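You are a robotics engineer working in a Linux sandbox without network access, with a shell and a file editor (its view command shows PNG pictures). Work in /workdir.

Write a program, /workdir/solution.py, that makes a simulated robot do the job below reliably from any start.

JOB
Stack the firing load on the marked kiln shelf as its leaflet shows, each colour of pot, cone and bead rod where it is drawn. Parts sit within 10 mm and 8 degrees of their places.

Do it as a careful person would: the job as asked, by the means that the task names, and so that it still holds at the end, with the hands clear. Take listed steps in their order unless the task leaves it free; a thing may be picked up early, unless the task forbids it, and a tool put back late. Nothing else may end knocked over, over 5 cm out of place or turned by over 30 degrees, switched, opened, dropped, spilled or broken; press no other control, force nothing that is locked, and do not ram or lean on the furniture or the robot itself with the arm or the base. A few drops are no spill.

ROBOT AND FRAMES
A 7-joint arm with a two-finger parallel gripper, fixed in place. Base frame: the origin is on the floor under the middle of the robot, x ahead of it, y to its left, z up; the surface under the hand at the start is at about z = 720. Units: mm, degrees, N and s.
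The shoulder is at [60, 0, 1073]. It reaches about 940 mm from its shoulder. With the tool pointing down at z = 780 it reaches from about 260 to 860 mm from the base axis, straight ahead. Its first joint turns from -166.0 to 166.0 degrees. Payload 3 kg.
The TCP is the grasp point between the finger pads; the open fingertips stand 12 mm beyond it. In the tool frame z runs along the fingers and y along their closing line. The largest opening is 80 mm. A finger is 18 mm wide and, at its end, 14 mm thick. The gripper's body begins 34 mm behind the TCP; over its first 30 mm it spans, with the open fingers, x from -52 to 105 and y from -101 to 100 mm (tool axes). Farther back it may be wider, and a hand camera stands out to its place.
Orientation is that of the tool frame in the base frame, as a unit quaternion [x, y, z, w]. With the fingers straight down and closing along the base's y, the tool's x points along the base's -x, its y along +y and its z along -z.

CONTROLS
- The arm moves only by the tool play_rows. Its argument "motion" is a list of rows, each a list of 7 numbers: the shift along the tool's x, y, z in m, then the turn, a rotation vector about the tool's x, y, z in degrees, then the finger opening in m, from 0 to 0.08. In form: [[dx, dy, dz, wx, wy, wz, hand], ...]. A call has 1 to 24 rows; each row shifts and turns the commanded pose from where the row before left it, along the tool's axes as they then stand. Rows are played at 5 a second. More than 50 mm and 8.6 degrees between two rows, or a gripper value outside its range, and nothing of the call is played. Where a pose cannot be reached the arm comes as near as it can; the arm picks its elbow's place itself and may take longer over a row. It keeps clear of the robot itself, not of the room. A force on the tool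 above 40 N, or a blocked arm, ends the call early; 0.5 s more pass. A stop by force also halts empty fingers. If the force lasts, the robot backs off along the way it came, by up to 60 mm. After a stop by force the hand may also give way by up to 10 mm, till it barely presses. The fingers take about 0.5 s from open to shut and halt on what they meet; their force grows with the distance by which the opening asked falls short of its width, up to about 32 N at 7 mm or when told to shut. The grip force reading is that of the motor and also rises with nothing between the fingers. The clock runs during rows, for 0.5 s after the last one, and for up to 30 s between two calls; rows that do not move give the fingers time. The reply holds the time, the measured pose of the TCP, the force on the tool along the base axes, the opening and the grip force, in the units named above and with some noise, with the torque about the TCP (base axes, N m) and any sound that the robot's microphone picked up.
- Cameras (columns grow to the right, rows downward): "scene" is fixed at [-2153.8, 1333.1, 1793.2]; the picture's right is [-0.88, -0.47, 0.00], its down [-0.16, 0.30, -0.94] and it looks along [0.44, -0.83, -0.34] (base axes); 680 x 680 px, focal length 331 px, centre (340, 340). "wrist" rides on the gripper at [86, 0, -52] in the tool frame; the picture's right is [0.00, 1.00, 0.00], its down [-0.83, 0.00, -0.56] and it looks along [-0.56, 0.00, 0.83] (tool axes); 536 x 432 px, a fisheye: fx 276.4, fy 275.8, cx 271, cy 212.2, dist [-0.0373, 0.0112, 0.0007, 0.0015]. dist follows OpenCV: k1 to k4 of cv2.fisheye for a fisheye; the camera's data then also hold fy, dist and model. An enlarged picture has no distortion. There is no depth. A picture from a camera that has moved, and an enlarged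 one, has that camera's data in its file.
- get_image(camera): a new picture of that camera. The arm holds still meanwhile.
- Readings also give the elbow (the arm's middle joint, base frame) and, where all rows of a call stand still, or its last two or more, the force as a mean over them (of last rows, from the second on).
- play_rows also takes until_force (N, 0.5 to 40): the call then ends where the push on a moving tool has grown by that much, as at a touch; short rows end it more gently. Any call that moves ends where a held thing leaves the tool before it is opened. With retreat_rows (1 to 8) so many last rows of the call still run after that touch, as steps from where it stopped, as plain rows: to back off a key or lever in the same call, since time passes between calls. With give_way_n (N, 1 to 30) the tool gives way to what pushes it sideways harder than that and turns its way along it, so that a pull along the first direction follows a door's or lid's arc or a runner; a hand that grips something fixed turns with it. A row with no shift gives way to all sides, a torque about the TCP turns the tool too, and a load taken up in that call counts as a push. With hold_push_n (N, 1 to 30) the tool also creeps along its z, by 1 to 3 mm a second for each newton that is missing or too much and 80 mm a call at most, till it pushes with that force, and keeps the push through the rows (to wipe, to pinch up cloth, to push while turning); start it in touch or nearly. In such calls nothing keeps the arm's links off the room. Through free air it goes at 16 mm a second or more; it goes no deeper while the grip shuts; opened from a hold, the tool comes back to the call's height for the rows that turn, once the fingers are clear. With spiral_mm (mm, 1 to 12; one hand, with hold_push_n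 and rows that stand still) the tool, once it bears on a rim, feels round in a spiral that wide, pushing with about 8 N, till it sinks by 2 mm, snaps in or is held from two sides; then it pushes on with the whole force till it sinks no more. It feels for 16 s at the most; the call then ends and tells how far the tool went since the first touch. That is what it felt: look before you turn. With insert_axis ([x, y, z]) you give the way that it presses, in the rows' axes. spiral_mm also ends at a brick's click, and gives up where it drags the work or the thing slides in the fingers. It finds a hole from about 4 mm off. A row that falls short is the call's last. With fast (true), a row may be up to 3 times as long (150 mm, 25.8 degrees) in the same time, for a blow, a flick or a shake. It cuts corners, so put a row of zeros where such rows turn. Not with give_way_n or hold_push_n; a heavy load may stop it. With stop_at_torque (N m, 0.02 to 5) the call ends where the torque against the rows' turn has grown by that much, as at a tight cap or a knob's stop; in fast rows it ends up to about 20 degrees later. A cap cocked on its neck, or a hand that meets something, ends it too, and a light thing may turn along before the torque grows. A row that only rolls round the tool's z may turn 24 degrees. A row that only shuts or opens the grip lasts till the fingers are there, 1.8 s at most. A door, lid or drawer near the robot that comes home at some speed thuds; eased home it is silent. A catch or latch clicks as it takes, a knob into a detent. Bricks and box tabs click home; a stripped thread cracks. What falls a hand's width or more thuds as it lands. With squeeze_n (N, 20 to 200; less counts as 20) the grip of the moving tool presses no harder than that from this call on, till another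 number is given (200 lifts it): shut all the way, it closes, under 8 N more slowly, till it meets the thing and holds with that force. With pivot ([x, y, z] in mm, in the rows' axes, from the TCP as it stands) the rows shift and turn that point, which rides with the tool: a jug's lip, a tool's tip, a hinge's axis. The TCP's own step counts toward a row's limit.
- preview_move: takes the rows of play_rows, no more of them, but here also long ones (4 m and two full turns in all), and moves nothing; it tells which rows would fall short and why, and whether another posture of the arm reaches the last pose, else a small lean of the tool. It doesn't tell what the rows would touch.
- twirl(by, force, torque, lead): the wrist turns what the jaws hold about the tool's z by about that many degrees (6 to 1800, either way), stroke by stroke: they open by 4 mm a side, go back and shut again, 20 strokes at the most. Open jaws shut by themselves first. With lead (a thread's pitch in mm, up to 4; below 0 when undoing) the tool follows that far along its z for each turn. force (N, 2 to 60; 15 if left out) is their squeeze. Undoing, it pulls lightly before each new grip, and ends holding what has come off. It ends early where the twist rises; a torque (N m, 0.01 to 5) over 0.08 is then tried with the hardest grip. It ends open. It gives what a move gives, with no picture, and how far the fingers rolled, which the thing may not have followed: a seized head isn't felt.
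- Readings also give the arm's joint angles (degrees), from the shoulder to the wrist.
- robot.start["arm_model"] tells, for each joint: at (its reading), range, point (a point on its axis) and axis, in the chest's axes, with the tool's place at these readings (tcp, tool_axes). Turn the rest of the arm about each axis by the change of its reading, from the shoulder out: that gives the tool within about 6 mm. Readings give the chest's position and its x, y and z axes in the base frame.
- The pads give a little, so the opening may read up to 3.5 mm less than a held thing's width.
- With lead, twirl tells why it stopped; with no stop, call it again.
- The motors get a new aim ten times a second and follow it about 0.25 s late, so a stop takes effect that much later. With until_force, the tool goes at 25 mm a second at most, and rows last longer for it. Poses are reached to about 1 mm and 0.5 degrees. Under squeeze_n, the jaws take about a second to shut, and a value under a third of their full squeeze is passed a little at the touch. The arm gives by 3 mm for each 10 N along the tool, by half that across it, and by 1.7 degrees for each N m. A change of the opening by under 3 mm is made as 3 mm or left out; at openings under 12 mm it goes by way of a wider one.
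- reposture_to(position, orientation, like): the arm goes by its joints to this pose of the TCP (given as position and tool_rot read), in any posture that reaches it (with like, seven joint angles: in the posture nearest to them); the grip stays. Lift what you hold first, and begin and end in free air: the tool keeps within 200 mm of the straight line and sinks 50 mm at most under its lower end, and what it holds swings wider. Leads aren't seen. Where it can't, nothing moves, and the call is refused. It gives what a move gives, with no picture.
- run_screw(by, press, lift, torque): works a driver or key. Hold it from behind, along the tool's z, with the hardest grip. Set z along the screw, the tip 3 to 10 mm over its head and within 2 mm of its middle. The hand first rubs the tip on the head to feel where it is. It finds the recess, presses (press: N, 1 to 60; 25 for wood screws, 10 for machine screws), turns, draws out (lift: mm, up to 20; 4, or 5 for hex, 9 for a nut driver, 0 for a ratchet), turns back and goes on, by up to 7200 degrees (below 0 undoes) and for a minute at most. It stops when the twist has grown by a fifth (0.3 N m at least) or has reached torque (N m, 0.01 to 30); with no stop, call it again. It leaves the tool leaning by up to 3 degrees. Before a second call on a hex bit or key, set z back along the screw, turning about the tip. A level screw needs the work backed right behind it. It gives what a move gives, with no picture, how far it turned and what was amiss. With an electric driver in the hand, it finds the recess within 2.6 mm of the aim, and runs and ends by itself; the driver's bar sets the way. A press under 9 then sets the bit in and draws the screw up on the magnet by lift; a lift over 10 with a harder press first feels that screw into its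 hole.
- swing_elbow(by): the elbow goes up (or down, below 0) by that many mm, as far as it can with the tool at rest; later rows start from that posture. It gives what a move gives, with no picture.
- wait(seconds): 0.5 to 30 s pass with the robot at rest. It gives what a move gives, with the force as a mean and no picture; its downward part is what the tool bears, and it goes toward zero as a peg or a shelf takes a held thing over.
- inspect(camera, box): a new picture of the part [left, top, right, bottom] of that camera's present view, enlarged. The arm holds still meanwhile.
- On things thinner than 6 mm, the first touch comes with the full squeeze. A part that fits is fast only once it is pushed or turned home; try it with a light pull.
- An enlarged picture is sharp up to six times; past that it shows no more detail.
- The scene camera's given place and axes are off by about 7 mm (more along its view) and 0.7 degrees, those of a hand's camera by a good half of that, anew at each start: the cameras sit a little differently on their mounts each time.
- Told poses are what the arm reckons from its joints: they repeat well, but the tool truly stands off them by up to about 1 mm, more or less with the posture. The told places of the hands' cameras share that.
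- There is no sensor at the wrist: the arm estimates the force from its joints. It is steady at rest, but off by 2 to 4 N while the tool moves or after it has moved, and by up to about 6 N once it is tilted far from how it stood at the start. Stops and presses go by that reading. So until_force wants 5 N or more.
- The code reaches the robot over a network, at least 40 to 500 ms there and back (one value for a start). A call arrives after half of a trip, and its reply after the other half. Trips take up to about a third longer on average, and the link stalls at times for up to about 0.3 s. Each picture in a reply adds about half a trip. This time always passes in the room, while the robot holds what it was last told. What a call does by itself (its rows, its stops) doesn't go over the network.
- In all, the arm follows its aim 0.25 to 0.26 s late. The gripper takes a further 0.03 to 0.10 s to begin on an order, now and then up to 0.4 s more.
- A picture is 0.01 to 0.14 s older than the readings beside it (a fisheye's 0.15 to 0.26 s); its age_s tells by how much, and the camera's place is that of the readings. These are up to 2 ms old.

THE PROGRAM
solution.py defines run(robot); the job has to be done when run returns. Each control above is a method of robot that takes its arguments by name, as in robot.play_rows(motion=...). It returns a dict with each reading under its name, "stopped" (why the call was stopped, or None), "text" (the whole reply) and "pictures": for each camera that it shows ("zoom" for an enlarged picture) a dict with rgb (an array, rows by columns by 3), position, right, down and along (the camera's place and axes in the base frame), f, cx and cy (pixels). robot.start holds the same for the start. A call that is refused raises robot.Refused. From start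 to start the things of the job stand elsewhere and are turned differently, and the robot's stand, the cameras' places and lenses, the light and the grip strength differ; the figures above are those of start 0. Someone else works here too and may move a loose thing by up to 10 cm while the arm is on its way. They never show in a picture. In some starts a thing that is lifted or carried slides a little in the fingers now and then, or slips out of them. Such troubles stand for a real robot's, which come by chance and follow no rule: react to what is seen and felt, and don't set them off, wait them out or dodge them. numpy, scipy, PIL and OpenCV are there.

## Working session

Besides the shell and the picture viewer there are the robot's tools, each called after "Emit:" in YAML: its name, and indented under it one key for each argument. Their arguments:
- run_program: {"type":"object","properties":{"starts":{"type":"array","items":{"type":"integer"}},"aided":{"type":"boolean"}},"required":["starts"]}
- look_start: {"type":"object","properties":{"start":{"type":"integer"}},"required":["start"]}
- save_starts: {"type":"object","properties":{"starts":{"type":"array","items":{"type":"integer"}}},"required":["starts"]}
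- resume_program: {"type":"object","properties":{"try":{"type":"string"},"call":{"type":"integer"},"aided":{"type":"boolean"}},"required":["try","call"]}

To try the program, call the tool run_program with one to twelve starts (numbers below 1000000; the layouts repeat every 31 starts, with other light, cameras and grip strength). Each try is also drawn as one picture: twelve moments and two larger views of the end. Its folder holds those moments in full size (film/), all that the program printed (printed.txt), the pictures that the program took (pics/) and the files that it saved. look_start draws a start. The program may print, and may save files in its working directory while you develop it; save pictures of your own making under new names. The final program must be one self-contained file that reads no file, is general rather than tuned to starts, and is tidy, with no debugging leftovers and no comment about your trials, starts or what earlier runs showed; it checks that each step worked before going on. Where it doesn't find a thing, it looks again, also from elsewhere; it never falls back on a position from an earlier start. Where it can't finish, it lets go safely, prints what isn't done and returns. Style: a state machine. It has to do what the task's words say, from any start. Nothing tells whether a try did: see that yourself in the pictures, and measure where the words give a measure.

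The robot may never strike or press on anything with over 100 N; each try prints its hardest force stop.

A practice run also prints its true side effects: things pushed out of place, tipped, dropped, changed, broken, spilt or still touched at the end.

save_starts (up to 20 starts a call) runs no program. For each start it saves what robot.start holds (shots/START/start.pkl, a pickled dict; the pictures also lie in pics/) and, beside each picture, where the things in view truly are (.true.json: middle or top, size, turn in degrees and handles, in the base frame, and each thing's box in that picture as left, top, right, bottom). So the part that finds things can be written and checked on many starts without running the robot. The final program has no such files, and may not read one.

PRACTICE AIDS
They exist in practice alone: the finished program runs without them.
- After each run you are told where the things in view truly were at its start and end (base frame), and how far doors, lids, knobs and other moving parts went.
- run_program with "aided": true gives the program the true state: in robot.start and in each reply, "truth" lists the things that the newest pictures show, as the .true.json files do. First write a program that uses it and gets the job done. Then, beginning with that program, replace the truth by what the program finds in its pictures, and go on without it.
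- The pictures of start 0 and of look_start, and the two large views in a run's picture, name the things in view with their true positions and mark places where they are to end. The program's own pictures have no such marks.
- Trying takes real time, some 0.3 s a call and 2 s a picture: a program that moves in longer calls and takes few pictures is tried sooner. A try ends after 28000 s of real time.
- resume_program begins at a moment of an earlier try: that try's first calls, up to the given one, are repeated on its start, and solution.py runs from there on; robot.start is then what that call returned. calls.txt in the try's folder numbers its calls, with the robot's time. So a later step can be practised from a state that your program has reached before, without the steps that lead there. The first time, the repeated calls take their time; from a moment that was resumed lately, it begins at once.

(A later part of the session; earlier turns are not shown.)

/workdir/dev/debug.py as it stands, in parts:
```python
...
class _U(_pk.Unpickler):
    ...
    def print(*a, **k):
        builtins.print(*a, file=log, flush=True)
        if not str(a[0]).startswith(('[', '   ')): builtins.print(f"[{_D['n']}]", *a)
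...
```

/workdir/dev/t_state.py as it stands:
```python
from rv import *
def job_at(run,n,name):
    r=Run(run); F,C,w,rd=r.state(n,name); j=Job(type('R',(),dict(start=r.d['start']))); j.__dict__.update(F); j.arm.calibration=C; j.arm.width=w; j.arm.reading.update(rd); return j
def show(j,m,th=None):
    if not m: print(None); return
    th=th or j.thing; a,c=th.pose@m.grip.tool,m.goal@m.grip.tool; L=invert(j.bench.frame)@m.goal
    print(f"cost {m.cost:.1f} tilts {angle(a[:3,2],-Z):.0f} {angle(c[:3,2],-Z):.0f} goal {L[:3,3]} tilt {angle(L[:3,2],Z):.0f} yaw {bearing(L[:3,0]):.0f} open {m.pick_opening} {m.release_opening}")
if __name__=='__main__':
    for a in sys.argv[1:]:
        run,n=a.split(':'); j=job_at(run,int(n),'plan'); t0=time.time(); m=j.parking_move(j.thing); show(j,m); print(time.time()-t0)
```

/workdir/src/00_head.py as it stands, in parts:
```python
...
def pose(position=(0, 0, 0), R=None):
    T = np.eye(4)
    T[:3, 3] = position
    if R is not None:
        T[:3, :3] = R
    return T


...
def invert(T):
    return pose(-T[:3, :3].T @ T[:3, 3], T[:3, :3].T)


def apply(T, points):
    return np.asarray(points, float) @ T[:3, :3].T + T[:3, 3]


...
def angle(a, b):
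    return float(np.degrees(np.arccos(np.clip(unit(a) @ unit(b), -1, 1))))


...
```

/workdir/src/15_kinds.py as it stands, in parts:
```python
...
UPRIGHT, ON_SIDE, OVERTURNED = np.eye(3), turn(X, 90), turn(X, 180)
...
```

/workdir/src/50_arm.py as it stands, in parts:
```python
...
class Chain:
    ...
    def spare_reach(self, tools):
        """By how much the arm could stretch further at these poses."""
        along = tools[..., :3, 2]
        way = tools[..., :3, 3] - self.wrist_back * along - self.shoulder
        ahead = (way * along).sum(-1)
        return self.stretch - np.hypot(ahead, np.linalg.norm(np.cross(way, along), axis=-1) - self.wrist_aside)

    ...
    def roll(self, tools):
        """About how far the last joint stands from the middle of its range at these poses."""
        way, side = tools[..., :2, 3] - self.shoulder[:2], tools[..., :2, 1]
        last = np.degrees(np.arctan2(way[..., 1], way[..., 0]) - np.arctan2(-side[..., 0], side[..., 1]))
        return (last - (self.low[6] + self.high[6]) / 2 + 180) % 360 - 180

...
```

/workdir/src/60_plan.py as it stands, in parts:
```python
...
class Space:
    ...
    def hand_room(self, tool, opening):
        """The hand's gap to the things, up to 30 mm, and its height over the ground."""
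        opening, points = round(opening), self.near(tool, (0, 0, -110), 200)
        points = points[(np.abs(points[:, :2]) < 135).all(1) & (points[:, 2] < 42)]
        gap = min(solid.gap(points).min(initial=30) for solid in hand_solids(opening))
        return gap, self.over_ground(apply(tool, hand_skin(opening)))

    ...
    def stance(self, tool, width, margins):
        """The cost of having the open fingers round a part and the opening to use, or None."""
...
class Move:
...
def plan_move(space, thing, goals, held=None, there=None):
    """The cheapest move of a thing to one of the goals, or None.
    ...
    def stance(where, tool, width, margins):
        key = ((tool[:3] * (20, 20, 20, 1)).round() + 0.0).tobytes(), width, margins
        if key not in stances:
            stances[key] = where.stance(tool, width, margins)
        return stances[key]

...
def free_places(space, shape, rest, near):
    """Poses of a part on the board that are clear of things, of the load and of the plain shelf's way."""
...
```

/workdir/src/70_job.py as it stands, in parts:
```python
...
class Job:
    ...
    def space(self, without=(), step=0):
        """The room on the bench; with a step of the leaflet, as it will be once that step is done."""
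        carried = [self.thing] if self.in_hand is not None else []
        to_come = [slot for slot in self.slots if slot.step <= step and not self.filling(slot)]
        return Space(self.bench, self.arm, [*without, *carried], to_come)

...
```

Emit:
run_program:
  starts: [3,13,34,44,62,63,70,73,76,77,97,99]
  aided: true

```text
start 3: the program ran to its end; ended at 1308 s after 882 calls; force stops 0; side effects: none; picture: runs/017_start3/film.png
truly, at the start (base frame, mm): kiln stilt middle [525.0, -60.0, 737.0], turned -129.0 degrees; little pink pot middle [812.0, 107.0, 749.0], turned 26.0 degrees; kiln stilt middle [714.0, 21.0, 737.0], turned -45.0 degrees; little blue pot middle [834.0, 21.0, 749.0], turned -45.0 degrees; kiln stilt middle [785.0, -85.0, 737.0], turned 147.0 degrees; little green pot middle [663.0, 103.0, 749.0], turned -169.0 degrees; tall kiln post middle [187.0, 439.0, 755.0], turned 19.0 degrees; tall kiln post middle [227.0, 522.0, 732.0], turned -131.0 degrees; tall kiln post middle [380.0, 141.0, 765.0], turned -92.0 degrees; plain kiln shelf middle [378.0, 400.0, 774.0], turned -45.0 degrees; cone holder middle [420.0, 81.0, 738.0], turned -133.0 degrees; red witness cone middle [338.0, 246.0, 759.0], turned -45.0 degrees; yellow witness cone middle [341.0, 193.0, 759.0], turned -45.0 degrees; grey witness cone middle [295.0, 203.0, 759.0], turned -45.0 degrees; bead rack middle [569.0, 7.0, 751.0], turned 131.0 degrees; orange bead rod middle [693.0, -92.0, 750.0], turned -45.0 degrees
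truly, at the end (base frame, mm): kiln stilt middle [608.0, 191.0, 746.0], turned -135.0 degrees; kiln stilt middle [533.0, 268.0, 746.0], turned -44.0 degrees; little blue pot middle [532.0, 268.0, 773.0], turned -19.0 degrees; little green pot middle [609.0, 192.0, 773.0], turned -157.0 degrees; tall kiln post middle [550.0, 111.0, 774.0], turned -44.0 degrees; tall kiln post middle [452.0, 208.0, 774.0], turned 135.0 degrees; tall kiln post middle [599.0, 258.0, 774.0], turned -135.0 degrees; plain kiln shelf middle [550.0, 208.0, 813.0], turned -44.0 degrees; cone holder middle [514.0, 172.0, 826.0], turned -45.0 degrees; red witness cone middle [490.0, 193.0, 851.0], turned -45.0 degrees; yellow witness cone middle [512.0, 171.0, 851.0], turned -45.0 degrees; grey witness cone middle [535.0, 149.0, 851.0], turned -45.0 degrees; bead rack middle [573.0, 233.0, 839.0], turned 135.0 degrees; orange bead rod middle [562.0, 221.0, 854.0], turned 135.0 degrees; purple bead rod middle [585.0, 244.0, 854.0], turned 135.0 degrees
[97] DROP clay stilt 1.0 [54.7 29.  40.2]
[99] carry: the clay stilt has slipped out of the fingers
[288] DROP tan post 0.0 [-417.3  -92.8   20.4]
[290] carry: the tan post has slipped out of the fingers
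[464] DROP tan rack 1.0 [ -0.4  35.3 118.4]
[466] carry: the tan rack has slipped out of the fingers
[503] DROP clay holder 0.0 [  -0.4 -181.9   31.4]
[505] carry: the clay holder has slipped out of the fingers
[711] DROP purple rod 1.0 [  0.   47.6 149.6]
[713] carry: the purple rod has slipped out of the fingers
[882] Not done: purple rod (back).
[882] calls 882 pics 197 real 1531 clock 1307.6

start 13: the program ran to its end; ended at 1198 s after 624 calls; force stops 0; side effects: none; picture: runs/017_start13/film.png
truly, at the start (base frame, mm): kiln stilt middle [619.0, 115.0, 737.0], turned -79.0 degrees; little pink pot middle [819.0, 153.0, 749.0], turned -90.0 degrees; kiln stilt middle [714.0, 92.0, 737.0], turned -45.0 degrees; little blue pot middle [836.0, -11.0, 747.0], turned 116.0 degrees; kiln stilt middle [752.0, 13.0, 737.0], turned 54.0 degrees; little green pot middle [728.0, 247.0, 749.0], turned -141.0 degrees; tall kiln post middle [153.0, 435.0, 765.0], turned 138.0 degrees; tall kiln post middle [196.0, 567.0, 732.0], turned -135.0 degrees; tall kiln post middle [416.0, 341.0, 765.0], turned 47.0 degrees; plain kiln shelf middle [378.0, 470.0, 774.0], turned -45.0 degrees; cone holder middle [412.0, 134.0, 738.0], turned -51.0 degrees; red witness cone middle [338.0, 317.0, 759.0], turned -45.0 degrees; yellow witness cone middle [341.0, 264.0, 759.0], turned -45.0 degrees; grey witness cone middle [295.0, 274.0, 759.0], turned -45.0 degrees; bead rack middle [569.0, 67.0, 751.0], turned -45.0 degrees; orange bead rod middle [693.0, -21.0, 750.0], turned -45.0 degrees
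truly, at the end (base frame, mm): little pink pot middle [519.0, 253.0, 773.0], turned -71.0 degrees; kiln stilt middle [518.0, 252.0, 746.0], turned 135.0 degrees; tall kiln post middle [547.0, 182.0, 774.0], turned 45.0 degrees; tall kiln post middle [451.0, 279.0, 774.0], turned 135.0 degrees; plain kiln shelf middle [550.0, 278.0, 813.0], turned -44.0 degrees; cone holder middle [412.0, 134.0, 738.0], turned -51.0 degrees; red witness cone middle [338.0, 317.0, 759.0], turned -45.0 degrees; yellow witness cone middle [341.0, 264.0, 759.0], turned -45.0 degrees; grey witness cone middle [295.0, 274.0, 759.0], turned -45.0 degrees; bead rack middle [600.0, 108.0, 782.0], turned -131.0 degrees; orange bead rod middle [693.0, -21.0, 750.0], turned -45.0 degrees; purple bead rod middle [658.0, -56.0, 750.0], turned -45.0 degrees; marked kiln shelf middle [548.0, 279.0, 734.0], turned -45.0 degrees
[407] DROP tan rack 0.3 [115.7 -84.3  98. ]
[409] carry: the tan rack has slipped out of the fingers
[437] plan: there is no way to take the tan rack
[463] plan: there is no way to take the tan rack
[489] plan: there is no way to take the tan rack
[515] plan: there is no way to take the tan rack
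[541] plan: there is no way to take the tan rack
[567] plan: there is no way to take the tan rack
[593] plan: there is no way to take the tan rack
[619] plan: there is no way to take the tan rack
[624] Not done: tan rack (back), clay holder (front), red cone (left), yellow cone (middle), grey cone (right), orange rod (front), purple rod (back).
[624] calls 624 pics 143 real 1495 clock 1197.9

start 34: the program ran to its end; ended at 1300 s after 862 calls; force stops 0; side effects: none; picture: runs/017_start34/film.png
truly, at the start (base frame, mm): kiln stilt middle [525.0, -60.0, 737.0], turned -129.0 degrees; little pink pot middle [812.0, 107.0, 749.0], turned 26.0 degrees; kiln stilt middle [714.0, 21.0, 737.0], turned -45.0 degrees; little blue pot middle [834.0, 21.0, 749.0], turned -45.0 degrees; kiln stilt middle [785.0, -85.0, 737.0], turned 147.0 degrees; little green pot middle [663.0, 103.0, 749.0], turned -169.0 degrees; tall kiln post middle [187.0, 439.0, 755.0], turned 20.0 degrees; tall kiln post middle [227.0, 522.0, 732.0], turned -131.0 degrees; tall kiln post middle [380.0, 141.0, 765.0], turned -92.0 degrees; plain kiln shelf middle [378.0, 400.0, 774.0], turned -45.0 degrees; cone holder middle [420.0, 81.0, 738.0], turned -133.0 degrees; red witness cone middle [338.0, 246.0, 759.0], turned -45.0 degrees; yellow witness cone middle [341.0, 193.0, 759.0], turned -45.0 degrees; grey witness cone middle [295.0, 203.0, 759.0], turned -45.0 degrees; bead rack middle [569.0, 7.0, 751.0], turned 131.0 degrees; orange bead rod middle [693.0, -92.0, 750.0], turned -45.0 degrees
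truly, at the end (base frame, mm): kiln stilt middle [608.0, 191.0, 746.0], turned -134.0 degrees; kiln stilt middle [532.0, 268.0, 746.0], turned -44.0 degrees; little blue pot middle [533.0, 268.0, 773.0], turned -17.0 degrees; little green pot middle [609.0, 191.0, 773.0], turned -161.0 degrees; tall kiln post middle [550.0, 112.0, 774.0], turned -45.0 degrees; tall kiln post middle [453.0, 210.0, 774.0], turned 135.0 degrees; plain kiln shelf middle [547.0, 208.0, 813.0], turned -45.0 degrees; cone holder middle [513.0, 173.0, 826.0], turned -45.0 degrees; red witness cone middle [489.0, 194.0, 851.0], turned -44.0 degrees; yellow witness cone middle [512.0, 171.0, 851.0], turned -45.0 degrees; grey witness cone middle [535.0, 149.0, 851.0], turned -44.0 degrees; bead rack middle [573.0, 233.0, 839.0], turned 135.0 degrees; orange bead rod middle [562.0, 222.0, 854.0], turned 135.0 degrees; purple bead rod middle [585.0, 244.0, 854.0], turned 135.0 degrees
[187] DROP green pot 0.0 [156.2   5.9  31.2]
[189] carry: the green pot has slipped out of the fingers
[454] DROP tan rack 0.0 [ 156.7 -128.2   30.5]
[456] carry: the tan rack has slipped out of the fingers
[691] DROP purple rod 1.0 [  0.   48.5 148.6]
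[693] carry: the purple rod has slipped out of the fingers
[862] Not done: purple rod (back).
[862] calls 862 pics 189 real 1523 clock 1300.2

start 44: the program ran to its end; ended at 912 s after 586 calls; force stops 0; side effects: none; picture: runs/017_start44/film.png
truly, at the start (base frame, mm): kiln stilt middle [619.0, 115.0, 737.0], turned -79.0 degrees; little pink pot middle [819.0, 153.0, 749.0], turned -90.0 degrees; kiln stilt middle [714.0, 92.0, 737.0], turned -45.0 degrees; little blue pot middle [836.0, -11.0, 747.0], turned 116.0 degrees; kiln stilt middle [752.0, 13.0, 737.0], turned 54.0 degrees; little green pot middle [728.0, 247.0, 749.0], turned -141.0 degrees; tall kiln post middle [153.0, 435.0, 765.0], turned 138.0 degrees; tall kiln post middle [196.0, 567.0, 732.0], turned -135.0 degrees; tall kiln post middle [416.0, 341.0, 765.0], turned 47.0 degrees; plain kiln shelf middle [378.0, 470.0, 774.0], turned -45.0 degrees; cone holder middle [412.0, 134.0, 738.0], turned -51.0 degrees; red witness cone middle [338.0, 317.0, 759.0], turned -45.0 degrees; yellow witness cone middle [341.0, 263.0, 759.0], turned -45.0 degrees; grey witness cone middle [295.0, 274.0, 759.0], turned -45.0 degrees; bead rack middle [569.0, 67.0, 751.0], turned -45.0 degrees; orange bead rod middle [693.0, -21.0, 750.0], turned -45.0 degrees
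truly, at the end (base frame, mm): kiln stilt middle [532.0, 337.0, 746.0], turned -45.0 degrees; little pink pot middle [521.0, 252.0, 773.0], turned -68.0 degrees; kiln stilt middle [609.0, 262.0, 746.0], turned -45.0 degrees; little blue pot middle [532.0, 340.0, 773.0], turned -149.0 degrees; kiln stilt middle [522.0, 250.0, 746.0], turned 135.0 degrees; little green pot middle [609.0, 263.0, 773.0], turned -131.0 degrees; tall kiln post middle [550.0, 184.0, 774.0], turned 45.0 degrees; tall kiln post middle [744.0, 70.0, 742.0], turned 63.0 degrees; tall kiln post middle [599.0, 330.0, 774.0], turned -45.0 degrees; plain kiln shelf middle [378.0, 470.0, 774.0], turned -45.0 degrees; cone holder middle [412.0, 134.0, 738.0], turned -51.0 degrees; red witness cone middle [338.0, 317.0, 759.0], turned -45.0 degrees; yellow witness cone middle [341.0, 263.0, 759.0], turned -45.0 degrees; grey witness cone middle [295.0, 274.0, 759.0], turned -45.0 degrees; bead rack middle [569.0, 67.0, 751.0], turned -45.0 degrees; orange bead rod middle [693.0, -21.0, 750.0], turned -45.0 degrees
[151] DROP blue pot 0.0 [399.8  -2.4  32.6]
[153] carry: the blue pot has slipped out of the fingers
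[586] Not done: tan post (left), white shelf (on the posts), tan rack (back), clay holder (front), red cone (left), yellow cone (middle), grey cone (right), orange rod (front), purple rod (back).
[586] calls 586 pics 111 real 1075 clock 911.8

start 62: the program ran to its end; ended at 1202 s after 814 calls; force stops 0; side effects: none; picture: runs/017_start62/film.png
truly, at the start (base frame, mm): kiln stilt middle [378.0, -269.0, 737.0], turned -107.0 degrees; little pink pot middle [753.0, -469.0, 739.0], turned 3.0 degrees; kiln stilt middle [533.0, -399.0, 737.0], turned 14.0 degrees; little blue pot middle [629.0, -425.0, 749.0], turned 49.0 degrees; kiln stilt middle [614.0, -546.0, 735.0], turned -78.0 degrees; little green pot middle [672.0, -289.0, 749.0], turned -16.0 degrees; tall kiln post middle [473.0, 314.0, 755.0], turned -19.0 degrees; tall kiln post middle [565.0, 317.0, 732.0], turned -13.0 degrees; tall kiln post middle [401.0, -45.0, 765.0], turned 116.0 degrees; plain kiln shelf middle [600.0, 115.0, 774.0], turned -90.0 degrees; cone holder middle [420.0, -160.0, 738.0], turned -90.0 degrees; red witness cone middle [463.0, 35.0, 759.0], turned -90.0 degrees; yellow witness cone middle [428.0, -5.0, 759.0], turned -90.0 degrees; grey witness cone middle [403.0, 35.0, 759.0], turned -90.0 degrees; bead rack middle [494.0, -307.0, 751.0], turned -16.0 degrees; orange bead rod middle [475.0, -455.0, 750.0], turned -90.0 degrees
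truly, at the end (base frame, mm): little green pot middle [617.0, -195.0, 773.0], turned -5.0 degrees; tall kiln post middle [518.0, -210.0, 774.0], turned -90.0 degrees; plain kiln shelf middle [585.0, -139.0, 813.0], turned -90.0 degrees; cone holder middle [536.0, -142.0, 826.0], turned -90.0 degrees; red witness cone middle [534.0, -110.0, 851.0], turned -90.0 degrees; yellow witness cone middle [534.0, -142.0, 851.0], turned -90.0 degrees; grey witness cone middle [535.0, -174.0, 851.0], turned -90.0 degrees; bead rack middle [622.0, -141.0, 839.0], turned -90.0 degrees; orange bead rod middle [606.0, -140.0, 854.0], turned 90.0 degrees; purple bead rod middle [638.0, -140.0, 854.0], turned 90.0 degrees; marked kiln shelf middle [585.0, -140.0, 734.0], turned -90.0 degrees; kiln board middle [540.0, -140.0, 745.0], turned -90.0 degrees; firing load leaflet middle [854.0, -121.0, 853.0], turned -99.0 degrees
[358] pick: there is no clear way to the part
[397] carry: there is no clear way to the part's place
[438] carry: there is no clear way to the part's place
[586] DROP tan rack 1.0 [ -0.5  34.7 119.5]
[588] carry: the tan rack has slipped out of the fingers
[814] The load is stacked as the leaflet shows.
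[814] calls 814 pics 161 real 1414 clock 1201.5

start 63: the program ran to its end; ended at 1024 s after 648 calls; force stops 0; side effects: none; picture: runs/017_start63/film.png
truly, at the start (base frame, mm): kiln stilt middle [565.0, 219.0, 737.0], turned -32.0 degrees; little pink pot middle [704.0, 223.0, 749.0], turned -45.0 degrees; kiln stilt middle [642.0, 202.0, 737.0], turned 46.0 degrees; little blue pot middle [785.0, 79.0, 747.0], turned 148.0 degrees; kiln stilt middle [747.0, 165.0, 737.0], turned -164.0 degrees; little green pot middle [643.0, 283.0, 749.0], turned -45.0 degrees; tall kiln post middle [62.0, 498.0, 765.0], turned -158.0 degrees; tall kiln post middle [148.0, 523.0, 765.0], turned -49.0 degrees; tall kiln post middle [213.0, 439.0, 765.0], turned -86.0 degrees; plain kiln shelf middle [307.0, 541.0, 774.0], turned -45.0 degrees; cone holder middle [334.0, 257.0, 738.0], turned -93.0 degrees; red witness cone middle [267.0, 387.0, 759.0], turned -45.0 degrees; yellow witness cone middle [270.0, 334.0, 759.0], turned -45.0 degrees; grey witness cone middle [225.0, 345.0, 759.0], turned -45.0 degrees; bead rack middle [455.0, 154.0, 751.0], turned -76.0 degrees; orange bead rod middle [622.0, 50.0, 750.0], turned -45.0 degrees
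truly, at the end (base frame, mm): little blue pot middle [460.0, 411.0, 773.0], turned -95.0 degrees; tall kiln post middle [380.0, 351.0, 774.0], turned -135.0 degrees; plain kiln shelf middle [477.0, 350.0, 813.0], turned -44.0 degrees; cone holder middle [441.0, 315.0, 826.0], turned -45.0 degrees; red witness cone middle [418.0, 336.0, 851.0], turned -45.0 degrees; yellow witness cone middle [439.0, 313.0, 851.0], turned -46.0 degrees; grey witness cone middle [461.0, 291.0, 851.0], turned -46.0 degrees; bead rack middle [502.0, 375.0, 839.0], turned -45.0 degrees; orange bead rod middle [489.0, 365.0, 854.0], turned -45.0 degrees; purple bead rod middle [512.0, 387.0, 854.0], turned -45.0 degrees; marked kiln shelf middle [477.0, 350.0, 734.0], turned -45.0 degrees; kiln board middle [445.0, 318.0, 745.0], turned -45.0 degrees; firing load leaflet middle [626.0, 549.0, 853.0], turned -43.0 degrees
[304] DROP tan post 1.0 [ 69.7 -68.2  40.2]
[306] carry: the tan post has slipped out of the fingers
[447] DROP clay holder 1.0 [ -0.1 -49.9 118.7]
[449] carry: the clay holder has slipped out of the fingers
[648] The load is stacked as the leaflet shows.
[648] calls 648 pics 130 real 1209 clock 1023.4

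start 70: the program ran to its end; ended at 1119 s after 758 calls; force stops 0; side effects: none; picture: runs/017_start70/film.png
truly, at the start (base frame, mm): kiln stilt middle [519.0, 185.0, 737.0], turned 72.0 degrees; little pink pot middle [704.0, 223.0, 749.0], turned -45.0 degrees; kiln stilt middle [636.0, 130.0, 737.0], turned 10.0 degrees; little blue pot middle [744.0, 144.0, 749.0], turned -31.0 degrees; kiln stilt middle [755.0, 47.0, 734.0], turned -95.0 degrees; little green pot middle [573.0, 234.0, 749.0], turned 30.0 degrees; tall kiln post middle [123.0, 468.0, 765.0], turned 24.0 degrees; tall kiln post middle [68.0, 495.0, 765.0], turned -59.0 degrees; tall kiln post middle [163.0, 383.0, 765.0], turned -25.0 degrees; plain kiln shelf middle [307.0, 541.0, 774.0], turned -45.0 degrees; cone holder middle [311.0, 222.0, 738.0], turned -19.0 degrees; red witness cone middle [267.0, 387.0, 759.0], turned -45.0 degrees; yellow witness cone middle [270.0, 334.0, 759.0], turned -45.0 degrees; grey witness cone middle [225.0, 345.0, 759.0], turned -45.0 degrees; bead rack middle [445.0, 97.0, 751.0], turned -61.0 degrees; orange bead rod middle [622.0, 50.0, 750.0], turned -45.0 degrees
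truly, at the end (base frame, mm): kiln stilt middle [537.0, 334.0, 746.0], turned 45.0 degrees; little green pot middle [537.0, 334.0, 773.0], turned 39.0 degrees; tall kiln post middle [478.0, 254.0, 774.0], turned -45.0 degrees; tall kiln post middle [381.0, 350.0, 774.0], turned -45.0 degrees; plain kiln shelf middle [479.0, 348.0, 813.0], turned -45.0 degrees; cone holder middle [443.0, 317.0, 826.0], turned -45.0 degrees; red witness cone middle [420.0, 338.0, 851.0], turned -45.0 degrees; yellow witness cone middle [441.0, 315.0, 851.0], turned -45.0 degrees; grey witness cone middle [463.0, 292.0, 851.0], turned -45.0 degrees; bead rack middle [503.0, 376.0, 839.0], turned -45.0 degrees; orange bead rod middle [549.0, 231.0, 778.0], turned -45.0 degrees; purple bead rod middle [587.0, 14.0, 750.0], turned -45.0 degrees
[308] DROP tan post 1.0 [-68.4 -67.7  39.9]
[310] carry: the tan post has slipped out of the fingers
[389] DROP tan rack 0.0 [ 156.2 -202.6   31.6]
[391] carry: the tan rack has slipped out of the fingers
[587] DROP orange rod 0.6 [126.2 -34.5 146.6]
[589] carry: the orange rod has slipped out of the fingers
[758] Not done: orange rod (front), purple rod (back).
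[758] calls 758 pics 172 real 1345 clock 1119.0

start 73: the program ran to its end; ended at 1168 s after 758 calls; force stops 0; side effects: none; picture: runs/017_start73/film.png
truly, at the start (base frame, mm): kiln stilt middle [547.0, 186.0, 737.0], turned 172.0 degrees; little pink pot middle [804.0, 258.0, 739.0], turned 175.0 degrees; kiln stilt middle [639.0, 198.0, 737.0], turned -157.0 degrees; little blue pot middle [809.0, 86.0, 744.0], turned -88.0 degrees; kiln stilt middle [707.0, 139.0, 737.0], turned 121.0 degrees; little green pot middle [629.0, 309.0, 749.0], turned 23.0 degrees; tall kiln post middle [140.0, 416.0, 765.0], turned -115.0 degrees; tall kiln post middle [81.0, 543.0, 755.0], turned 21.0 degrees; tall kiln post middle [292.0, 296.0, 765.0], turned 57.0 degrees; plain kiln shelf middle [307.0, 541.0, 774.0], turned -45.0 degrees; cone holder middle [378.0, 200.0, 738.0], turned 15.0 degrees; red witness cone middle [267.0, 387.0, 759.0], turned -45.0 degrees; yellow witness cone middle [270.0, 334.0, 759.0], turned -45.0 degrees; grey witness cone middle [225.0, 345.0, 759.0], turned -45.0 degrees; bead rack middle [473.0, 87.0, 751.0], turned 21.0 degrees; orange bead rod middle [622.0, 50.0, 750.0], turned -45.0 degrees
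truly, at the end (base frame, mm): little pink pot middle [449.0, 322.0, 773.0], turned -131.0 degrees; kiln stilt middle [450.0, 322.0, 746.0], turned 134.0 degrees; little green pot middle [538.0, 334.0, 773.0], turned 35.0 degrees; tall kiln post middle [479.0, 253.0, 774.0], turned -134.0 degrees; tall kiln post middle [380.0, 351.0, 774.0], turned 45.0 degrees; plain kiln shelf middle [477.0, 351.0, 813.0], turned -44.0 degrees; cone holder middle [442.0, 315.0, 826.0], turned 135.0 degrees; red witness cone middle [418.0, 335.0, 851.0], turned -45.0 degrees; yellow witness cone middle [440.0, 314.0, 851.0], turned -45.0 degrees; grey witness cone middle [463.0, 291.0, 851.0], turned -46.0 degrees; bead rack middle [502.0, 375.0, 839.0], turned 135.0 degrees; orange bead rod middle [491.0, 364.0, 854.0], turned -45.0 degrees; purple bead rod middle [513.0, 387.0, 854.0], turned -45.0 degrees; marked kiln shelf middle [477.0, 350.0, 734.0], turned -45.0 degrees; kiln board middle [445.0, 318.0, 745.0], turned -45.0 degrees; firing load leaflet middle [626.0, 583.0, 853.0], turned -40.0 degrees
[151] DROP blue pot 0.3 [273.7  41.2  74.7]
[153] carry: the blue pot has slipped out of the fingers
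[310] pick: the arm stopped: stopped in row 3: the held thing left the tool; the commanded pose is now the measured one
[460] DROP tan rack 0.0 [ 182.4 -189.5   31.1]
[462] carry: the tan rack has slipped out of the fingers
[662] DROP orange rod 0.0 [ 315.5 -110.    44.8]
[664] carry: the orange rod has slipped out of the fingers
[758] The load is stacked as the leaflet shows.
[758] calls 758 pics 155 real 1335 clock 1168.0

start 76: the program ran to its end; ended at 1403 s after 832 calls; force stops 0; side effects: none; picture: runs/017_start76/film.png
truly, at the start (base frame, mm): kiln stilt middle [531.0, 213.0, 737.0], turned -103.0 degrees; little pink pot middle [783.0, 200.0, 739.0], turned -21.0 degrees; kiln stilt middle [607.0, 148.0, 737.0], turned 50.0 degrees; little blue pot middle [776.0, 53.0, 744.0], turned 85.0 degrees; kiln stilt middle [668.0, 67.0, 737.0], turned -45.0 degrees; little green pot middle [612.0, 283.0, 749.0], turned -67.0 degrees; tall kiln post middle [76.0, 563.0, 755.0], turned -170.0 degrees; tall kiln post middle [177.0, 591.0, 765.0], turned -84.0 degrees; tall kiln post middle [142.0, 377.0, 765.0], turned 149.0 degrees; plain kiln shelf middle [272.0, 506.0, 774.0], turned -45.0 degrees; cone holder middle [380.0, 134.0, 738.0], turned -32.0 degrees; red witness cone middle [232.0, 352.0, 759.0], turned -45.0 degrees; yellow witness cone middle [235.0, 299.0, 759.0], turned -45.0 degrees; grey witness cone middle [189.0, 309.0, 759.0], turned -45.0 degrees; bead rack middle [443.0, 38.0, 751.0], turned 40.0 degrees; orange bead rod middle [587.0, 14.0, 750.0], turned -45.0 degrees
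truly, at the end (base frame, mm): little pink pot middle [415.0, 287.0, 773.0], turned 10.0 degrees; kiln stilt middle [502.0, 297.0, 746.0], turned 136.0 degrees; kiln stilt middle [415.0, 287.0, 746.0], turned -45.0 degrees; little green pot middle [502.0, 298.0, 773.0], turned -61.0 degrees; tall kiln post middle [346.0, 315.0, 774.0], turned -135.0 degrees; tall kiln post middle [444.0, 219.0, 774.0], turned -135.0 degrees; plain kiln shelf middle [442.0, 314.0, 813.0], turned -44.0 degrees; cone holder middle [407.0, 280.0, 826.0], turned 135.0 degrees; red witness cone middle [383.0, 301.0, 851.0], turned -46.0 degrees; yellow witness cone middle [404.0, 278.0, 851.0], turned -45.0 degrees; grey witness cone middle [427.0, 256.0, 851.0], turned -45.0 degrees; bead rack middle [467.0, 340.0, 839.0], turned 135.0 degrees; orange bead rod middle [455.0, 329.0, 854.0], turned -45.0 degrees; purple bead rod middle [552.0, -21.0, 750.0], turned -45.0 degrees
[152] DROP clay stilt 0.0 [335.4 -16.1  31.8]
[154] carry: the clay stilt has slipped out of the fingers
[249] DROP green pot 0.0 [143.3  97.4  32.1]
[251] carry: the green pot has slipped out of the fingers
[661] DROP orange rod 1.0 [ -0.2  19.  148.7]
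[663] carry: the orange rod has slipped out of the fingers
[832] Not done: orange rod (front), purple rod (back).
[832] calls 832 pics 186 real 1598 clock 1402.4

start 77: the program ran to its end; ended at 655 s after 374 calls; force stops 0; side effects: none; picture: runs/017_start77/film.png
truly, at the start (base frame, mm): kiln stilt middle [624.0, 192.0, 737.0], turned 114.0 degrees; little pink pot middle [805.0, 176.0, 739.0], turned -100.0 degrees; kiln stilt middle [570.0, -131.0, 733.0], turned -38.0 degrees; little blue pot middle [739.0, 12.0, 749.0], turned 163.0 degrees; kiln stilt middle [675.0, 95.0, 737.0], turned 144.0 degrees; little green pot middle [445.0, -7.0, 745.0], turned -82.0 degrees; tall kiln post middle [179.0, 390.0, 765.0], turned -23.0 degrees; tall kiln post middle [164.0, 502.0, 765.0], turned 18.0 degrees; tall kiln post middle [363.0, 333.0, 765.0], turned 138.0 degrees; plain kiln shelf middle [308.0, 470.0, 774.0], turned -45.0 degrees; cone holder middle [392.0, 119.0, 738.0], turned 89.0 degrees; red witness cone middle [267.0, 317.0, 759.0], turned -45.0 degrees; yellow witness cone middle [271.0, 263.0, 759.0], turned -45.0 degrees; grey witness cone middle [225.0, 274.0, 759.0], turned -45.0 degrees; bead rack middle [540.0, 109.0, 751.0], turned -151.0 degrees; orange bead rod middle [622.0, -21.0, 750.0], turned -45.0 degrees
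truly, at the end (base frame, mm): kiln stilt middle [461.0, 336.0, 746.0], turned 135.0 degrees; little pink pot middle [805.0, 176.0, 739.0], turned -100.0 degrees; kiln stilt middle [450.0, 251.0, 746.0], turned 45.0 degrees; little blue pot middle [564.0, 396.0, 744.0], turned -5.0 degrees; kiln stilt middle [537.0, 263.0, 746.0], turned 135.0 degrees; little green pot middle [445.0, -7.0, 745.0], turned -82.0 degrees; tall kiln post middle [179.0, 390.0, 765.0], turned -23.0 degrees; tall kiln post middle [164.0, 502.0, 765.0], turned 18.0 degrees; tall kiln post middle [363.0, 333.0, 765.0], turned 138.0 degrees; plain kiln shelf middle [308.0, 470.0, 774.0], turned -45.0 degrees; cone holder middle [392.0, 119.0, 738.0], turned 89.0 degrees; red witness cone middle [267.0, 317.0, 759.0], turned -45.0 degrees; yellow witness cone middle [271.0, 263.0, 759.0], turned -45.0 degrees; bead rack middle [540.0, 109.0, 751.0], turned -151.0 degrees; orange bead rod middle [622.0, -21.0, 750.0], turned -45.0 degrees; purple bead rod middle [587.0, -57.0, 750.0], turned -45.0 degrees
[157] DROP blue pot 1.0 [-53.1  30.7  55.1]
[159] carry: the blue pot has slipped out of the fingers
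[187] plan: there is no way to take the blue pot
[213] plan: there is no way to take the blue pot
[239] plan: there is no way to take the blue pot
[265] plan: there is no way to take the blue pot
[291] plan: there is no way to take the blue pot
[317] plan: there is no way to take the blue pot
[343] plan: there is no way to take the blue pot
[369] plan: there is no way to take the blue pot
[374] Not done: blue pot (left), green pot (right), pink pot (front), tan post (back), tan post (right), tan post (left), white shelf (on the posts), tan rack (back), clay holder (front), red cone (left), yellow cone (middle), grey cone (right), orange rod (front), purple rod (back).
[374] calls 374 pics 99 real 847 clock 655.0

start 97: the program ran to its end; ended at 1250 s after 712 calls; force stops 0; side effects: none; picture: runs/017_start97/film.png
truly, at the start (base frame, mm): kiln stilt middle [617.0, 221.0, 737.0], turned 43.0 degrees; little pink pot middle [740.0, 240.0, 749.0], turned -78.0 degrees; kiln stilt middle [602.0, 149.0, 737.0], turned 23.0 degrees; little blue pot middle [798.0, 108.0, 749.0], turned -143.0 degrees; little green pot middle [644.0, 302.0, 749.0], turned -89.0 degrees; tall kiln post middle [54.0, 543.0, 755.0], turned -35.0 degrees; tall kiln post middle [192.0, 475.0, 765.0], turned 73.0 degrees; tall kiln post middle [185.0, 393.0, 765.0], turned 23.0 degrees; plain kiln shelf middle [307.0, 541.0, 774.0], turned -45.0 degrees; cone holder middle [281.0, 232.0, 735.0], turned 127.0 degrees; red witness cone middle [267.0, 387.0, 759.0], turned -45.0 degrees; yellow witness cone middle [270.0, 334.0, 759.0], turned -45.0 degrees; grey witness cone middle [225.0, 345.0, 759.0], turned -45.0 degrees; bead rack middle [472.0, 102.0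, 751.0], turned -105.0 degrees; orange bead rod middle [622.0, 50.0, 750.0], turned -45.0 degrees; purple bead rod middle [587.0, 14.0, 750.0], turned -45.0 degrees
truly, at the end (base frame, mm): little blue pot middle [461.0, 411.0, 773.0], turned -93.0 degrees; tall kiln post middle [381.0, 350.0, 774.0], turned -45.0 degrees; tall kiln post middle [478.0, 253.0, 774.0], turned -45.0 degrees; plain kiln shelf middle [476.0, 352.0, 813.0], turned -44.0 degrees; cone holder middle [442.0, 315.0, 826.0], turned -45.0 degrees; red witness cone middle [418.0, 336.0, 851.0], turned -45.0 degrees; yellow witness cone middle [440.0, 313.0, 851.0], turned -45.0 degrees; grey witness cone middle [464.0, 290.0, 851.0], turned -46.0 degrees; bead rack middle [502.0, 375.0, 839.0], turned 135.0 degrees; orange bead rod middle [490.0, 364.0, 854.0], turned -45.0 degrees; purple bead rod middle [513.0, 386.0, 854.0], turned -45.0 degrees; marked kiln shelf middle [477.0, 350.0, 734.0], turned -45.0 degrees; kiln board middle [446.0, 318.0, 745.0], turned -45.0 degrees; firing load leaflet middle [665.0, 540.0, 853.0], turned -47.0 degrees
[239] DROP tan post 0.0 [-236.8 -176.8   30.4]
[241] carry: the tan post has slipped out of the fingers
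[416] pick: the arm stopped: stopped in row 3: the held thing left the tool; the commanded pose is now the measured one
[457] DROP tan rack 0.0 [ 172.9 -177.8   31.4]
[459] carry: the tan rack has slipped out of the fingers
[712] The load is stacked as the leaflet shows.
[712] calls 712 pics 144 real 1383 clock 1250.2

start 99: the program ran to its end; ended at 1052 s after 633 calls; force stops 0; side effects: none; picture: runs/017_start99/film.png
truly, at the start (base frame, mm): kiln stilt middle [538.0, -101.0, 733.0], turned -29.0 degrees; kiln stilt middle [619.0, 92.0, 737.0], turned 137.0 degrees; little blue pot middle [697.0, 65.0, 749.0], turned -143.0 degrees; kiln stilt middle [668.0, -4.0, 737.0], turned -139.0 degrees; little green pot middle [639.0, 229.0, 749.0], turned 59.0 degrees; tall kiln post middle [156.0, 340.0, 765.0], turned -92.0 degrees; tall kiln post middle [98.0, 407.0, 765.0], turned 102.0 degrees; tall kiln post middle [212.0, 354.0, 765.0], turned -40.0 degrees; plain kiln shelf middle [307.0, 470.0, 774.0], turned -45.0 degrees; cone holder middle [406.0, 42.0, 736.0], turned 147.0 degrees; red witness cone middle [267.0, 317.0, 759.0], turned -45.0 degrees; yellow witness cone middle [271.0, 264.0, 759.0], turned -45.0 degrees; grey witness cone middle [225.0, 274.0, 759.0], turned -45.0 degrees; bead rack middle [335.0, 181.0, 751.0], turned -118.0 degrees; orange bead rod middle [622.0, -21.0, 750.0], turned -45.0 degrees; purple bead rod middle [587.0, -56.0, 750.0], turned -45.0 degrees
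truly, at the end (base frame, mm): kiln stilt middle [448.0, 251.0, 746.0], turned 47.0 degrees; little pink pot middle [805.0, 8.0, 739.0], turned -74.0 degrees; kiln stilt middle [460.0, 339.0, 746.0], turned -135.0 degrees; little blue pot middle [461.0, 340.0, 773.0], turned -102.0 degrees; little green pot middle [543.0, 262.0, 769.0], turned 51.0 degrees; tall kiln post middle [156.0, 340.0, 765.0], turned -92.0 degrees; tall kiln post middle [98.0, 407.0, 765.0], turned 102.0 degrees; tall kiln post middle [212.0, 354.0, 765.0], turned -40.0 degrees; plain kiln shelf middle [308.0, 470.0, 774.0], turned -45.0 degrees; cone holder middle [406.0, 41.0, 736.0], turned 147.0 degrees; red witness cone middle [267.0, 317.0, 759.0], turned -45.0 degrees; yellow witness cone middle [271.0, 264.0, 759.0], turned -45.0 degrees; grey witness cone middle [225.0, 274.0, 759.0], turned -45.0 degrees; bead rack middle [335.0, 181.0, 751.0], turned -118.0 degrees; orange bead rod middle [622.0, -21.0, 750.0], turned -45.0 degrees; purple bead rod middle [587.0, -56.0, 750.0], turned -45.0 degrees
[185] DROP green pot 0.6 [92.  49.9 86.2]
[187] carry: the green pot has slipped out of the fingers
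[225] DROP clay stilt 0.0 [ 3.1 -0.3 40.8]
[227] carry: the clay stilt has slipped out of the fingers
[499] set_down: the green pot does not go down to its place
[633] Not done: clay stilt (right), pink pot (front), tan post (back), tan post (right), tan post (left), white shelf (on the posts), tan rack (back), clay holder (front), red cone (left), yellow cone (middle), grey cone (right), orange rod (front), purple rod (back).
[633] calls 633 pics 140 real 1337 clock 1052.2
```

```bash
cd /workdir; grep -n "" runs/017_start44/log.txt | sed -n '98,160p' | cut -c1-170 | grep -v "stop \|held"
```

```text
98:     #286 post 1s1v m0.90 [-0.2 70.8 40.6] t0.3 y-90.1 err [ 1.   0.8 -0.7] true 1 -45.0
100:     down dz 0.7 slid [0. 0. 0. 0. 0. 0.] o 25.1
101:     #296 post 1s1v m0.94 [-0.1 71.4  0.2] t0.2 y-89.8 err [ 0.5  0.3 -1.1] true 0 -45.0
102:[296 473s] locate tan post (right)
103:     #302 post 5s2v m0.86 [-388.8 -168.7   -9.4] t0.2 y2.5 err [ 1.6 -0.  -1.7] true 0 137.0
104:     #302 post 3s2v m0.86 [-388.8 -168.7   -9.4] t0.2 y2.5 err [ 1.6 -0.  -1.7] true 0 137.0
105:     cost 0.1 tilts 0 0 roll -15 20 open 41 35 park False
106:[302 482s] pick 
107:     #305 post 1s1v m0.92 [-388.8 -168.9   -8.9] t0.5 y2.6 err [ 1.3  0.  -1.2] true 0 137.0
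109:[314 502s] set_down 
110:     #316 post 1s1v m0.84 [ 69.2 -68.2  40.5] t1.1 y-90.0 err [ 1.3  0.  -0.8] true 0 45.0
112:     down dz 0.7 slid [0. 0. 0. 0. 0. 0.] o 25.1
113:     #326 post 1s1v m0.90 [ 69.2 -66.3   0.5] t0.1 y-90.6 err [ 1.2 -0.1 -0.8] true 0 45.0
114:[326 518s] locate tan post (left)
115:     #332 post 1s2v m0.95 [-486.5  -39.5   -7.1] t89.7 y80.0 err [ 0.9 -0.3 -1.3] true 90 -135.0
116:     #332 post 3s2v m0.95 [-486.5  -39.5   -7.1] t89.7 y80.0 err [ 0.9 -0.3 -1.2] true 90 -135.0
117:     cost 0.0 tilts 0 0 roll -2 12 open 41 35 park True
118:[332 527s] pick 
119:     #335 post 1s1v m0.93 [-486.4  -39.6   -6.5] t89.9 y79.9 err [ 0.9 -0.4 -0.8] true 90 -135.0
121:[344 550s] set_down 
122:     #346 post 1s1v m0.94 [211.8  26.2  44.7] t90.0 y0.0 err [ 0.7  0.8 -0.6] true 90 96.0
124:     down dz -0.6 slid [0. 0. 0. 0. 0. 0.] o 25.1
125:     #356 post 1s1v m0.92 [210.7  27.2   3.7] t90.1 y0.0 err [ 0.7  0.2 -0.6] true 90 64.0
126:[356 566s] locate tan post (left)
127:     #362 post 1s2v m0.93 [211.   27.3   2.7] t89.9 y0.0 err [ 1.   0.1 -1.5] true 90 64.0
128:     #362 post 3s2v m0.93 [211.   27.3   2.7] t89.9 y0.0 err [ 1.   0.1 -1.5] true 90 64.0
129:     cost 0.0 tilts 0 0 roll 12 7 open 41 35 park True
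130:[362 575s] pick 
131:     #365 post 1s1v m0.86 [210.9  27.    3.3] t90.0 y-0.0 err [ 0.6  0.1 -1.1] true 90 64.0
133:[373 594s] set_down 
134:     #375 post 1s1v m0.81 [285.   25.4  44.6] t90.2 y-0.4 err [ 0.9  0.7 -0.8] true 90 127.0
136:     down dz -0.4 slid [0. 0. 0. 0. 0. 0.] o 25.1
137:     #385 post 1s1v m0.85 [286.5  25.6   3.6] t90.1 y0.2 err [ 0.3  0.5 -0.8] true 90 63.0
138:[385 610s] locate tan post (left)
139:     #391 post 1s2v m0.90 [286.7  25.9   2.8] t89.8 y0.1 err [ 0.6  0.6 -1.4] true 90 63.0
140:     #391 post 3s2v m0.90 [286.7  25.9   2.8] t89.9 y0.1 err [ 0.6  0.6 -1.4] true 90 63.0
141:     cost 0.0 tilts 0 0 roll 4 5 open 41 35 park True
142:[391 619s] pick 
143:     #394 post 1s1v m0.84 [286.4  26.2   3.5] t90.2 y0.2 err [ 0.6  1.  -1. ] true 90 63.0
145:[401 636s] set_down 
146:     #403 post 1s1v m0.94 [285.7  25.2  44.3] t89.9 y0.4 err [ 1.5  0.7 -1. ] true 90 -4.0
148:     down dz 0.5 slid [0. 0. 0. 0. 0. 0.] o 25.1
149:     #413 post 1s1v m0.82 [285.3  24.5   3.7] t90.2 y0.2 err [ 0.6  0.6 -0.7] true 90 63.0
150:[413 652s] locate tan post (left)
151:     #419 post 1s2v m0.89 [285.6  24.8   2.7] t89.8 y0.1 err [ 1.   0.6 -1.5] true 90 63.0
152:     #419 post 3s2v m0.89 [285.6  24.8   2.7] t89.8 y0.1 err [ 1.   0.6 -1.5] true 90 63.0
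153:     cost 0.0 tilts 0 0 roll 5 5 open 41 35 park True
154:[419 661s] pick 
155:     #422 post 1s1v m0.82 [285.3  24.7   3.7] t90.3 y0.2 err [ 0.8  0.8 -0.8] true 90 63.0
157:[429 678s] set_down 
158:     #431 post 1s1v m0.91 [285.9  24.7  44.1] t89.9 y0.2 err [ 1.2  0.4 -1.2] true 90 107.0
160:     down dz 0.4 slid [0. 0. 0. 0. 0. 0.] o 25.1
```

```bash
cd /workdir/dev; export OMP_NUM_THREADS=1; python3 - <<'E' 2>&1 | tail -40
from t_state import *
for n in (332,362):
    j=job_at('017_start44',n,'plan'); th=j.thing; k=th.kind
    sp,there=j.space([th]),j.space([th],5)
    goals=free_places(there,k.shape,UPRIGHT,th.middle); print(len(goals),[apply(invert(j.bench.frame),g[:3,3]).round()[:2].tolist() for g in goals[:8]])
    show(j,plan_move(sp,th,goals,None,there))
    for g in k.grips:
        p=th.pose@g.tool
        if 35<angle(p[:3,2],-Z)<62 and abs(p[2,1])<.2: print(round(angle(p[:3,2],-Z)),round(p[2,0],1),np.round(sp.hand_room(p,41),1),round(j.arm.chain.roll(p)),round(j.arm.chain.spare_reach(p)),sp.stance(p,25,(16,10,6))) if p[2,0]>0 else 0
E
grep -n "tan post (left)" -A4 ../runs/017_start13/log.txt | head -12 | cut -c1-150
```

```text
60 [[-375.0, -145.0], [-375.0, -145.0], [-375.0, -145.0], [-375.0, -145.0], [-375.0, -145.0], [-375.0, -145.0], [-375.0, -145.0], [-375.0, -145.0]]
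None
60 0.9 [ 30. -inf] -2 21 None
60 0.9 [-14.5 -52.1] 174 263 None
50 0.8 [ 30. -inf] -1 46 None
45 0.7 [ 30. -inf] -1 62 None
40 0.6 [ 30. -inf] -1 78 None
50 0.8 [ -0.9 -50.1] 174 271 None
45 0.7 [  5.9 -43.2] 174 271 None
40 0.6 [ 14.3 -36.4] 174 270 None
60 [[150.0, -40.0], [150.0, -40.0], [150.0, -40.0], [150.0, -40.0], [165.0, -40.0], [165.0, -40.0], [165.0, -40.0], [165.0, -40.0]]
None
60 0.9 [ -5.8 -15.3] 12 -68 None
60 0.9 [-32.2 -14.9] -170 235 None
50 0.8 [19.  -0.8] 13 -40 None
45 0.7 [26.1  1.8] 13 -23 None
40 0.6 [26.1  2.5] 13 -5 None
50 0.8 [-27.2  -0.3] -171 241 None
45 0.7 [-20.5   2. ] -171 239 None
40 0.6 [-14.1   2.6] -170 237 None
102:[286 445s] locate tan post (left)
103-     #292 post 1s2v m0.91 [-486.5  -39.4   -6.9] t90.1 y79.9 err [-1.2 -0.5 -0.2] true 90 -135.0
104-     #292 post 3s2v m0.91 [-486.5  -39.4   -6.9] t90.1 y79.9 err [-1.2 -0.5 -0.2] true 90 -135.0
105-     cost 0.0 tilts 0 0 roll -2 12 open 41 35 park True
106-[292 454s] pick 
--
114:[316 492s] locate tan post (left)
115-     #322 post 1s2v m0.85 [209.6  24.3   2.7] t89.8 y0.1 err [-1.3 -0.3 -0.4] true 90 65.0
116-     #322 post 3s2v m0.85 [209.6  24.3   2.7] t89.8 y0.1 err [-1.3 -0.3 -0.4] true 90 65.0
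117-     cost 57.0 tilts 30 60 roll -168 -53 open 41 35 park False
118-[322 502s] pick 
```

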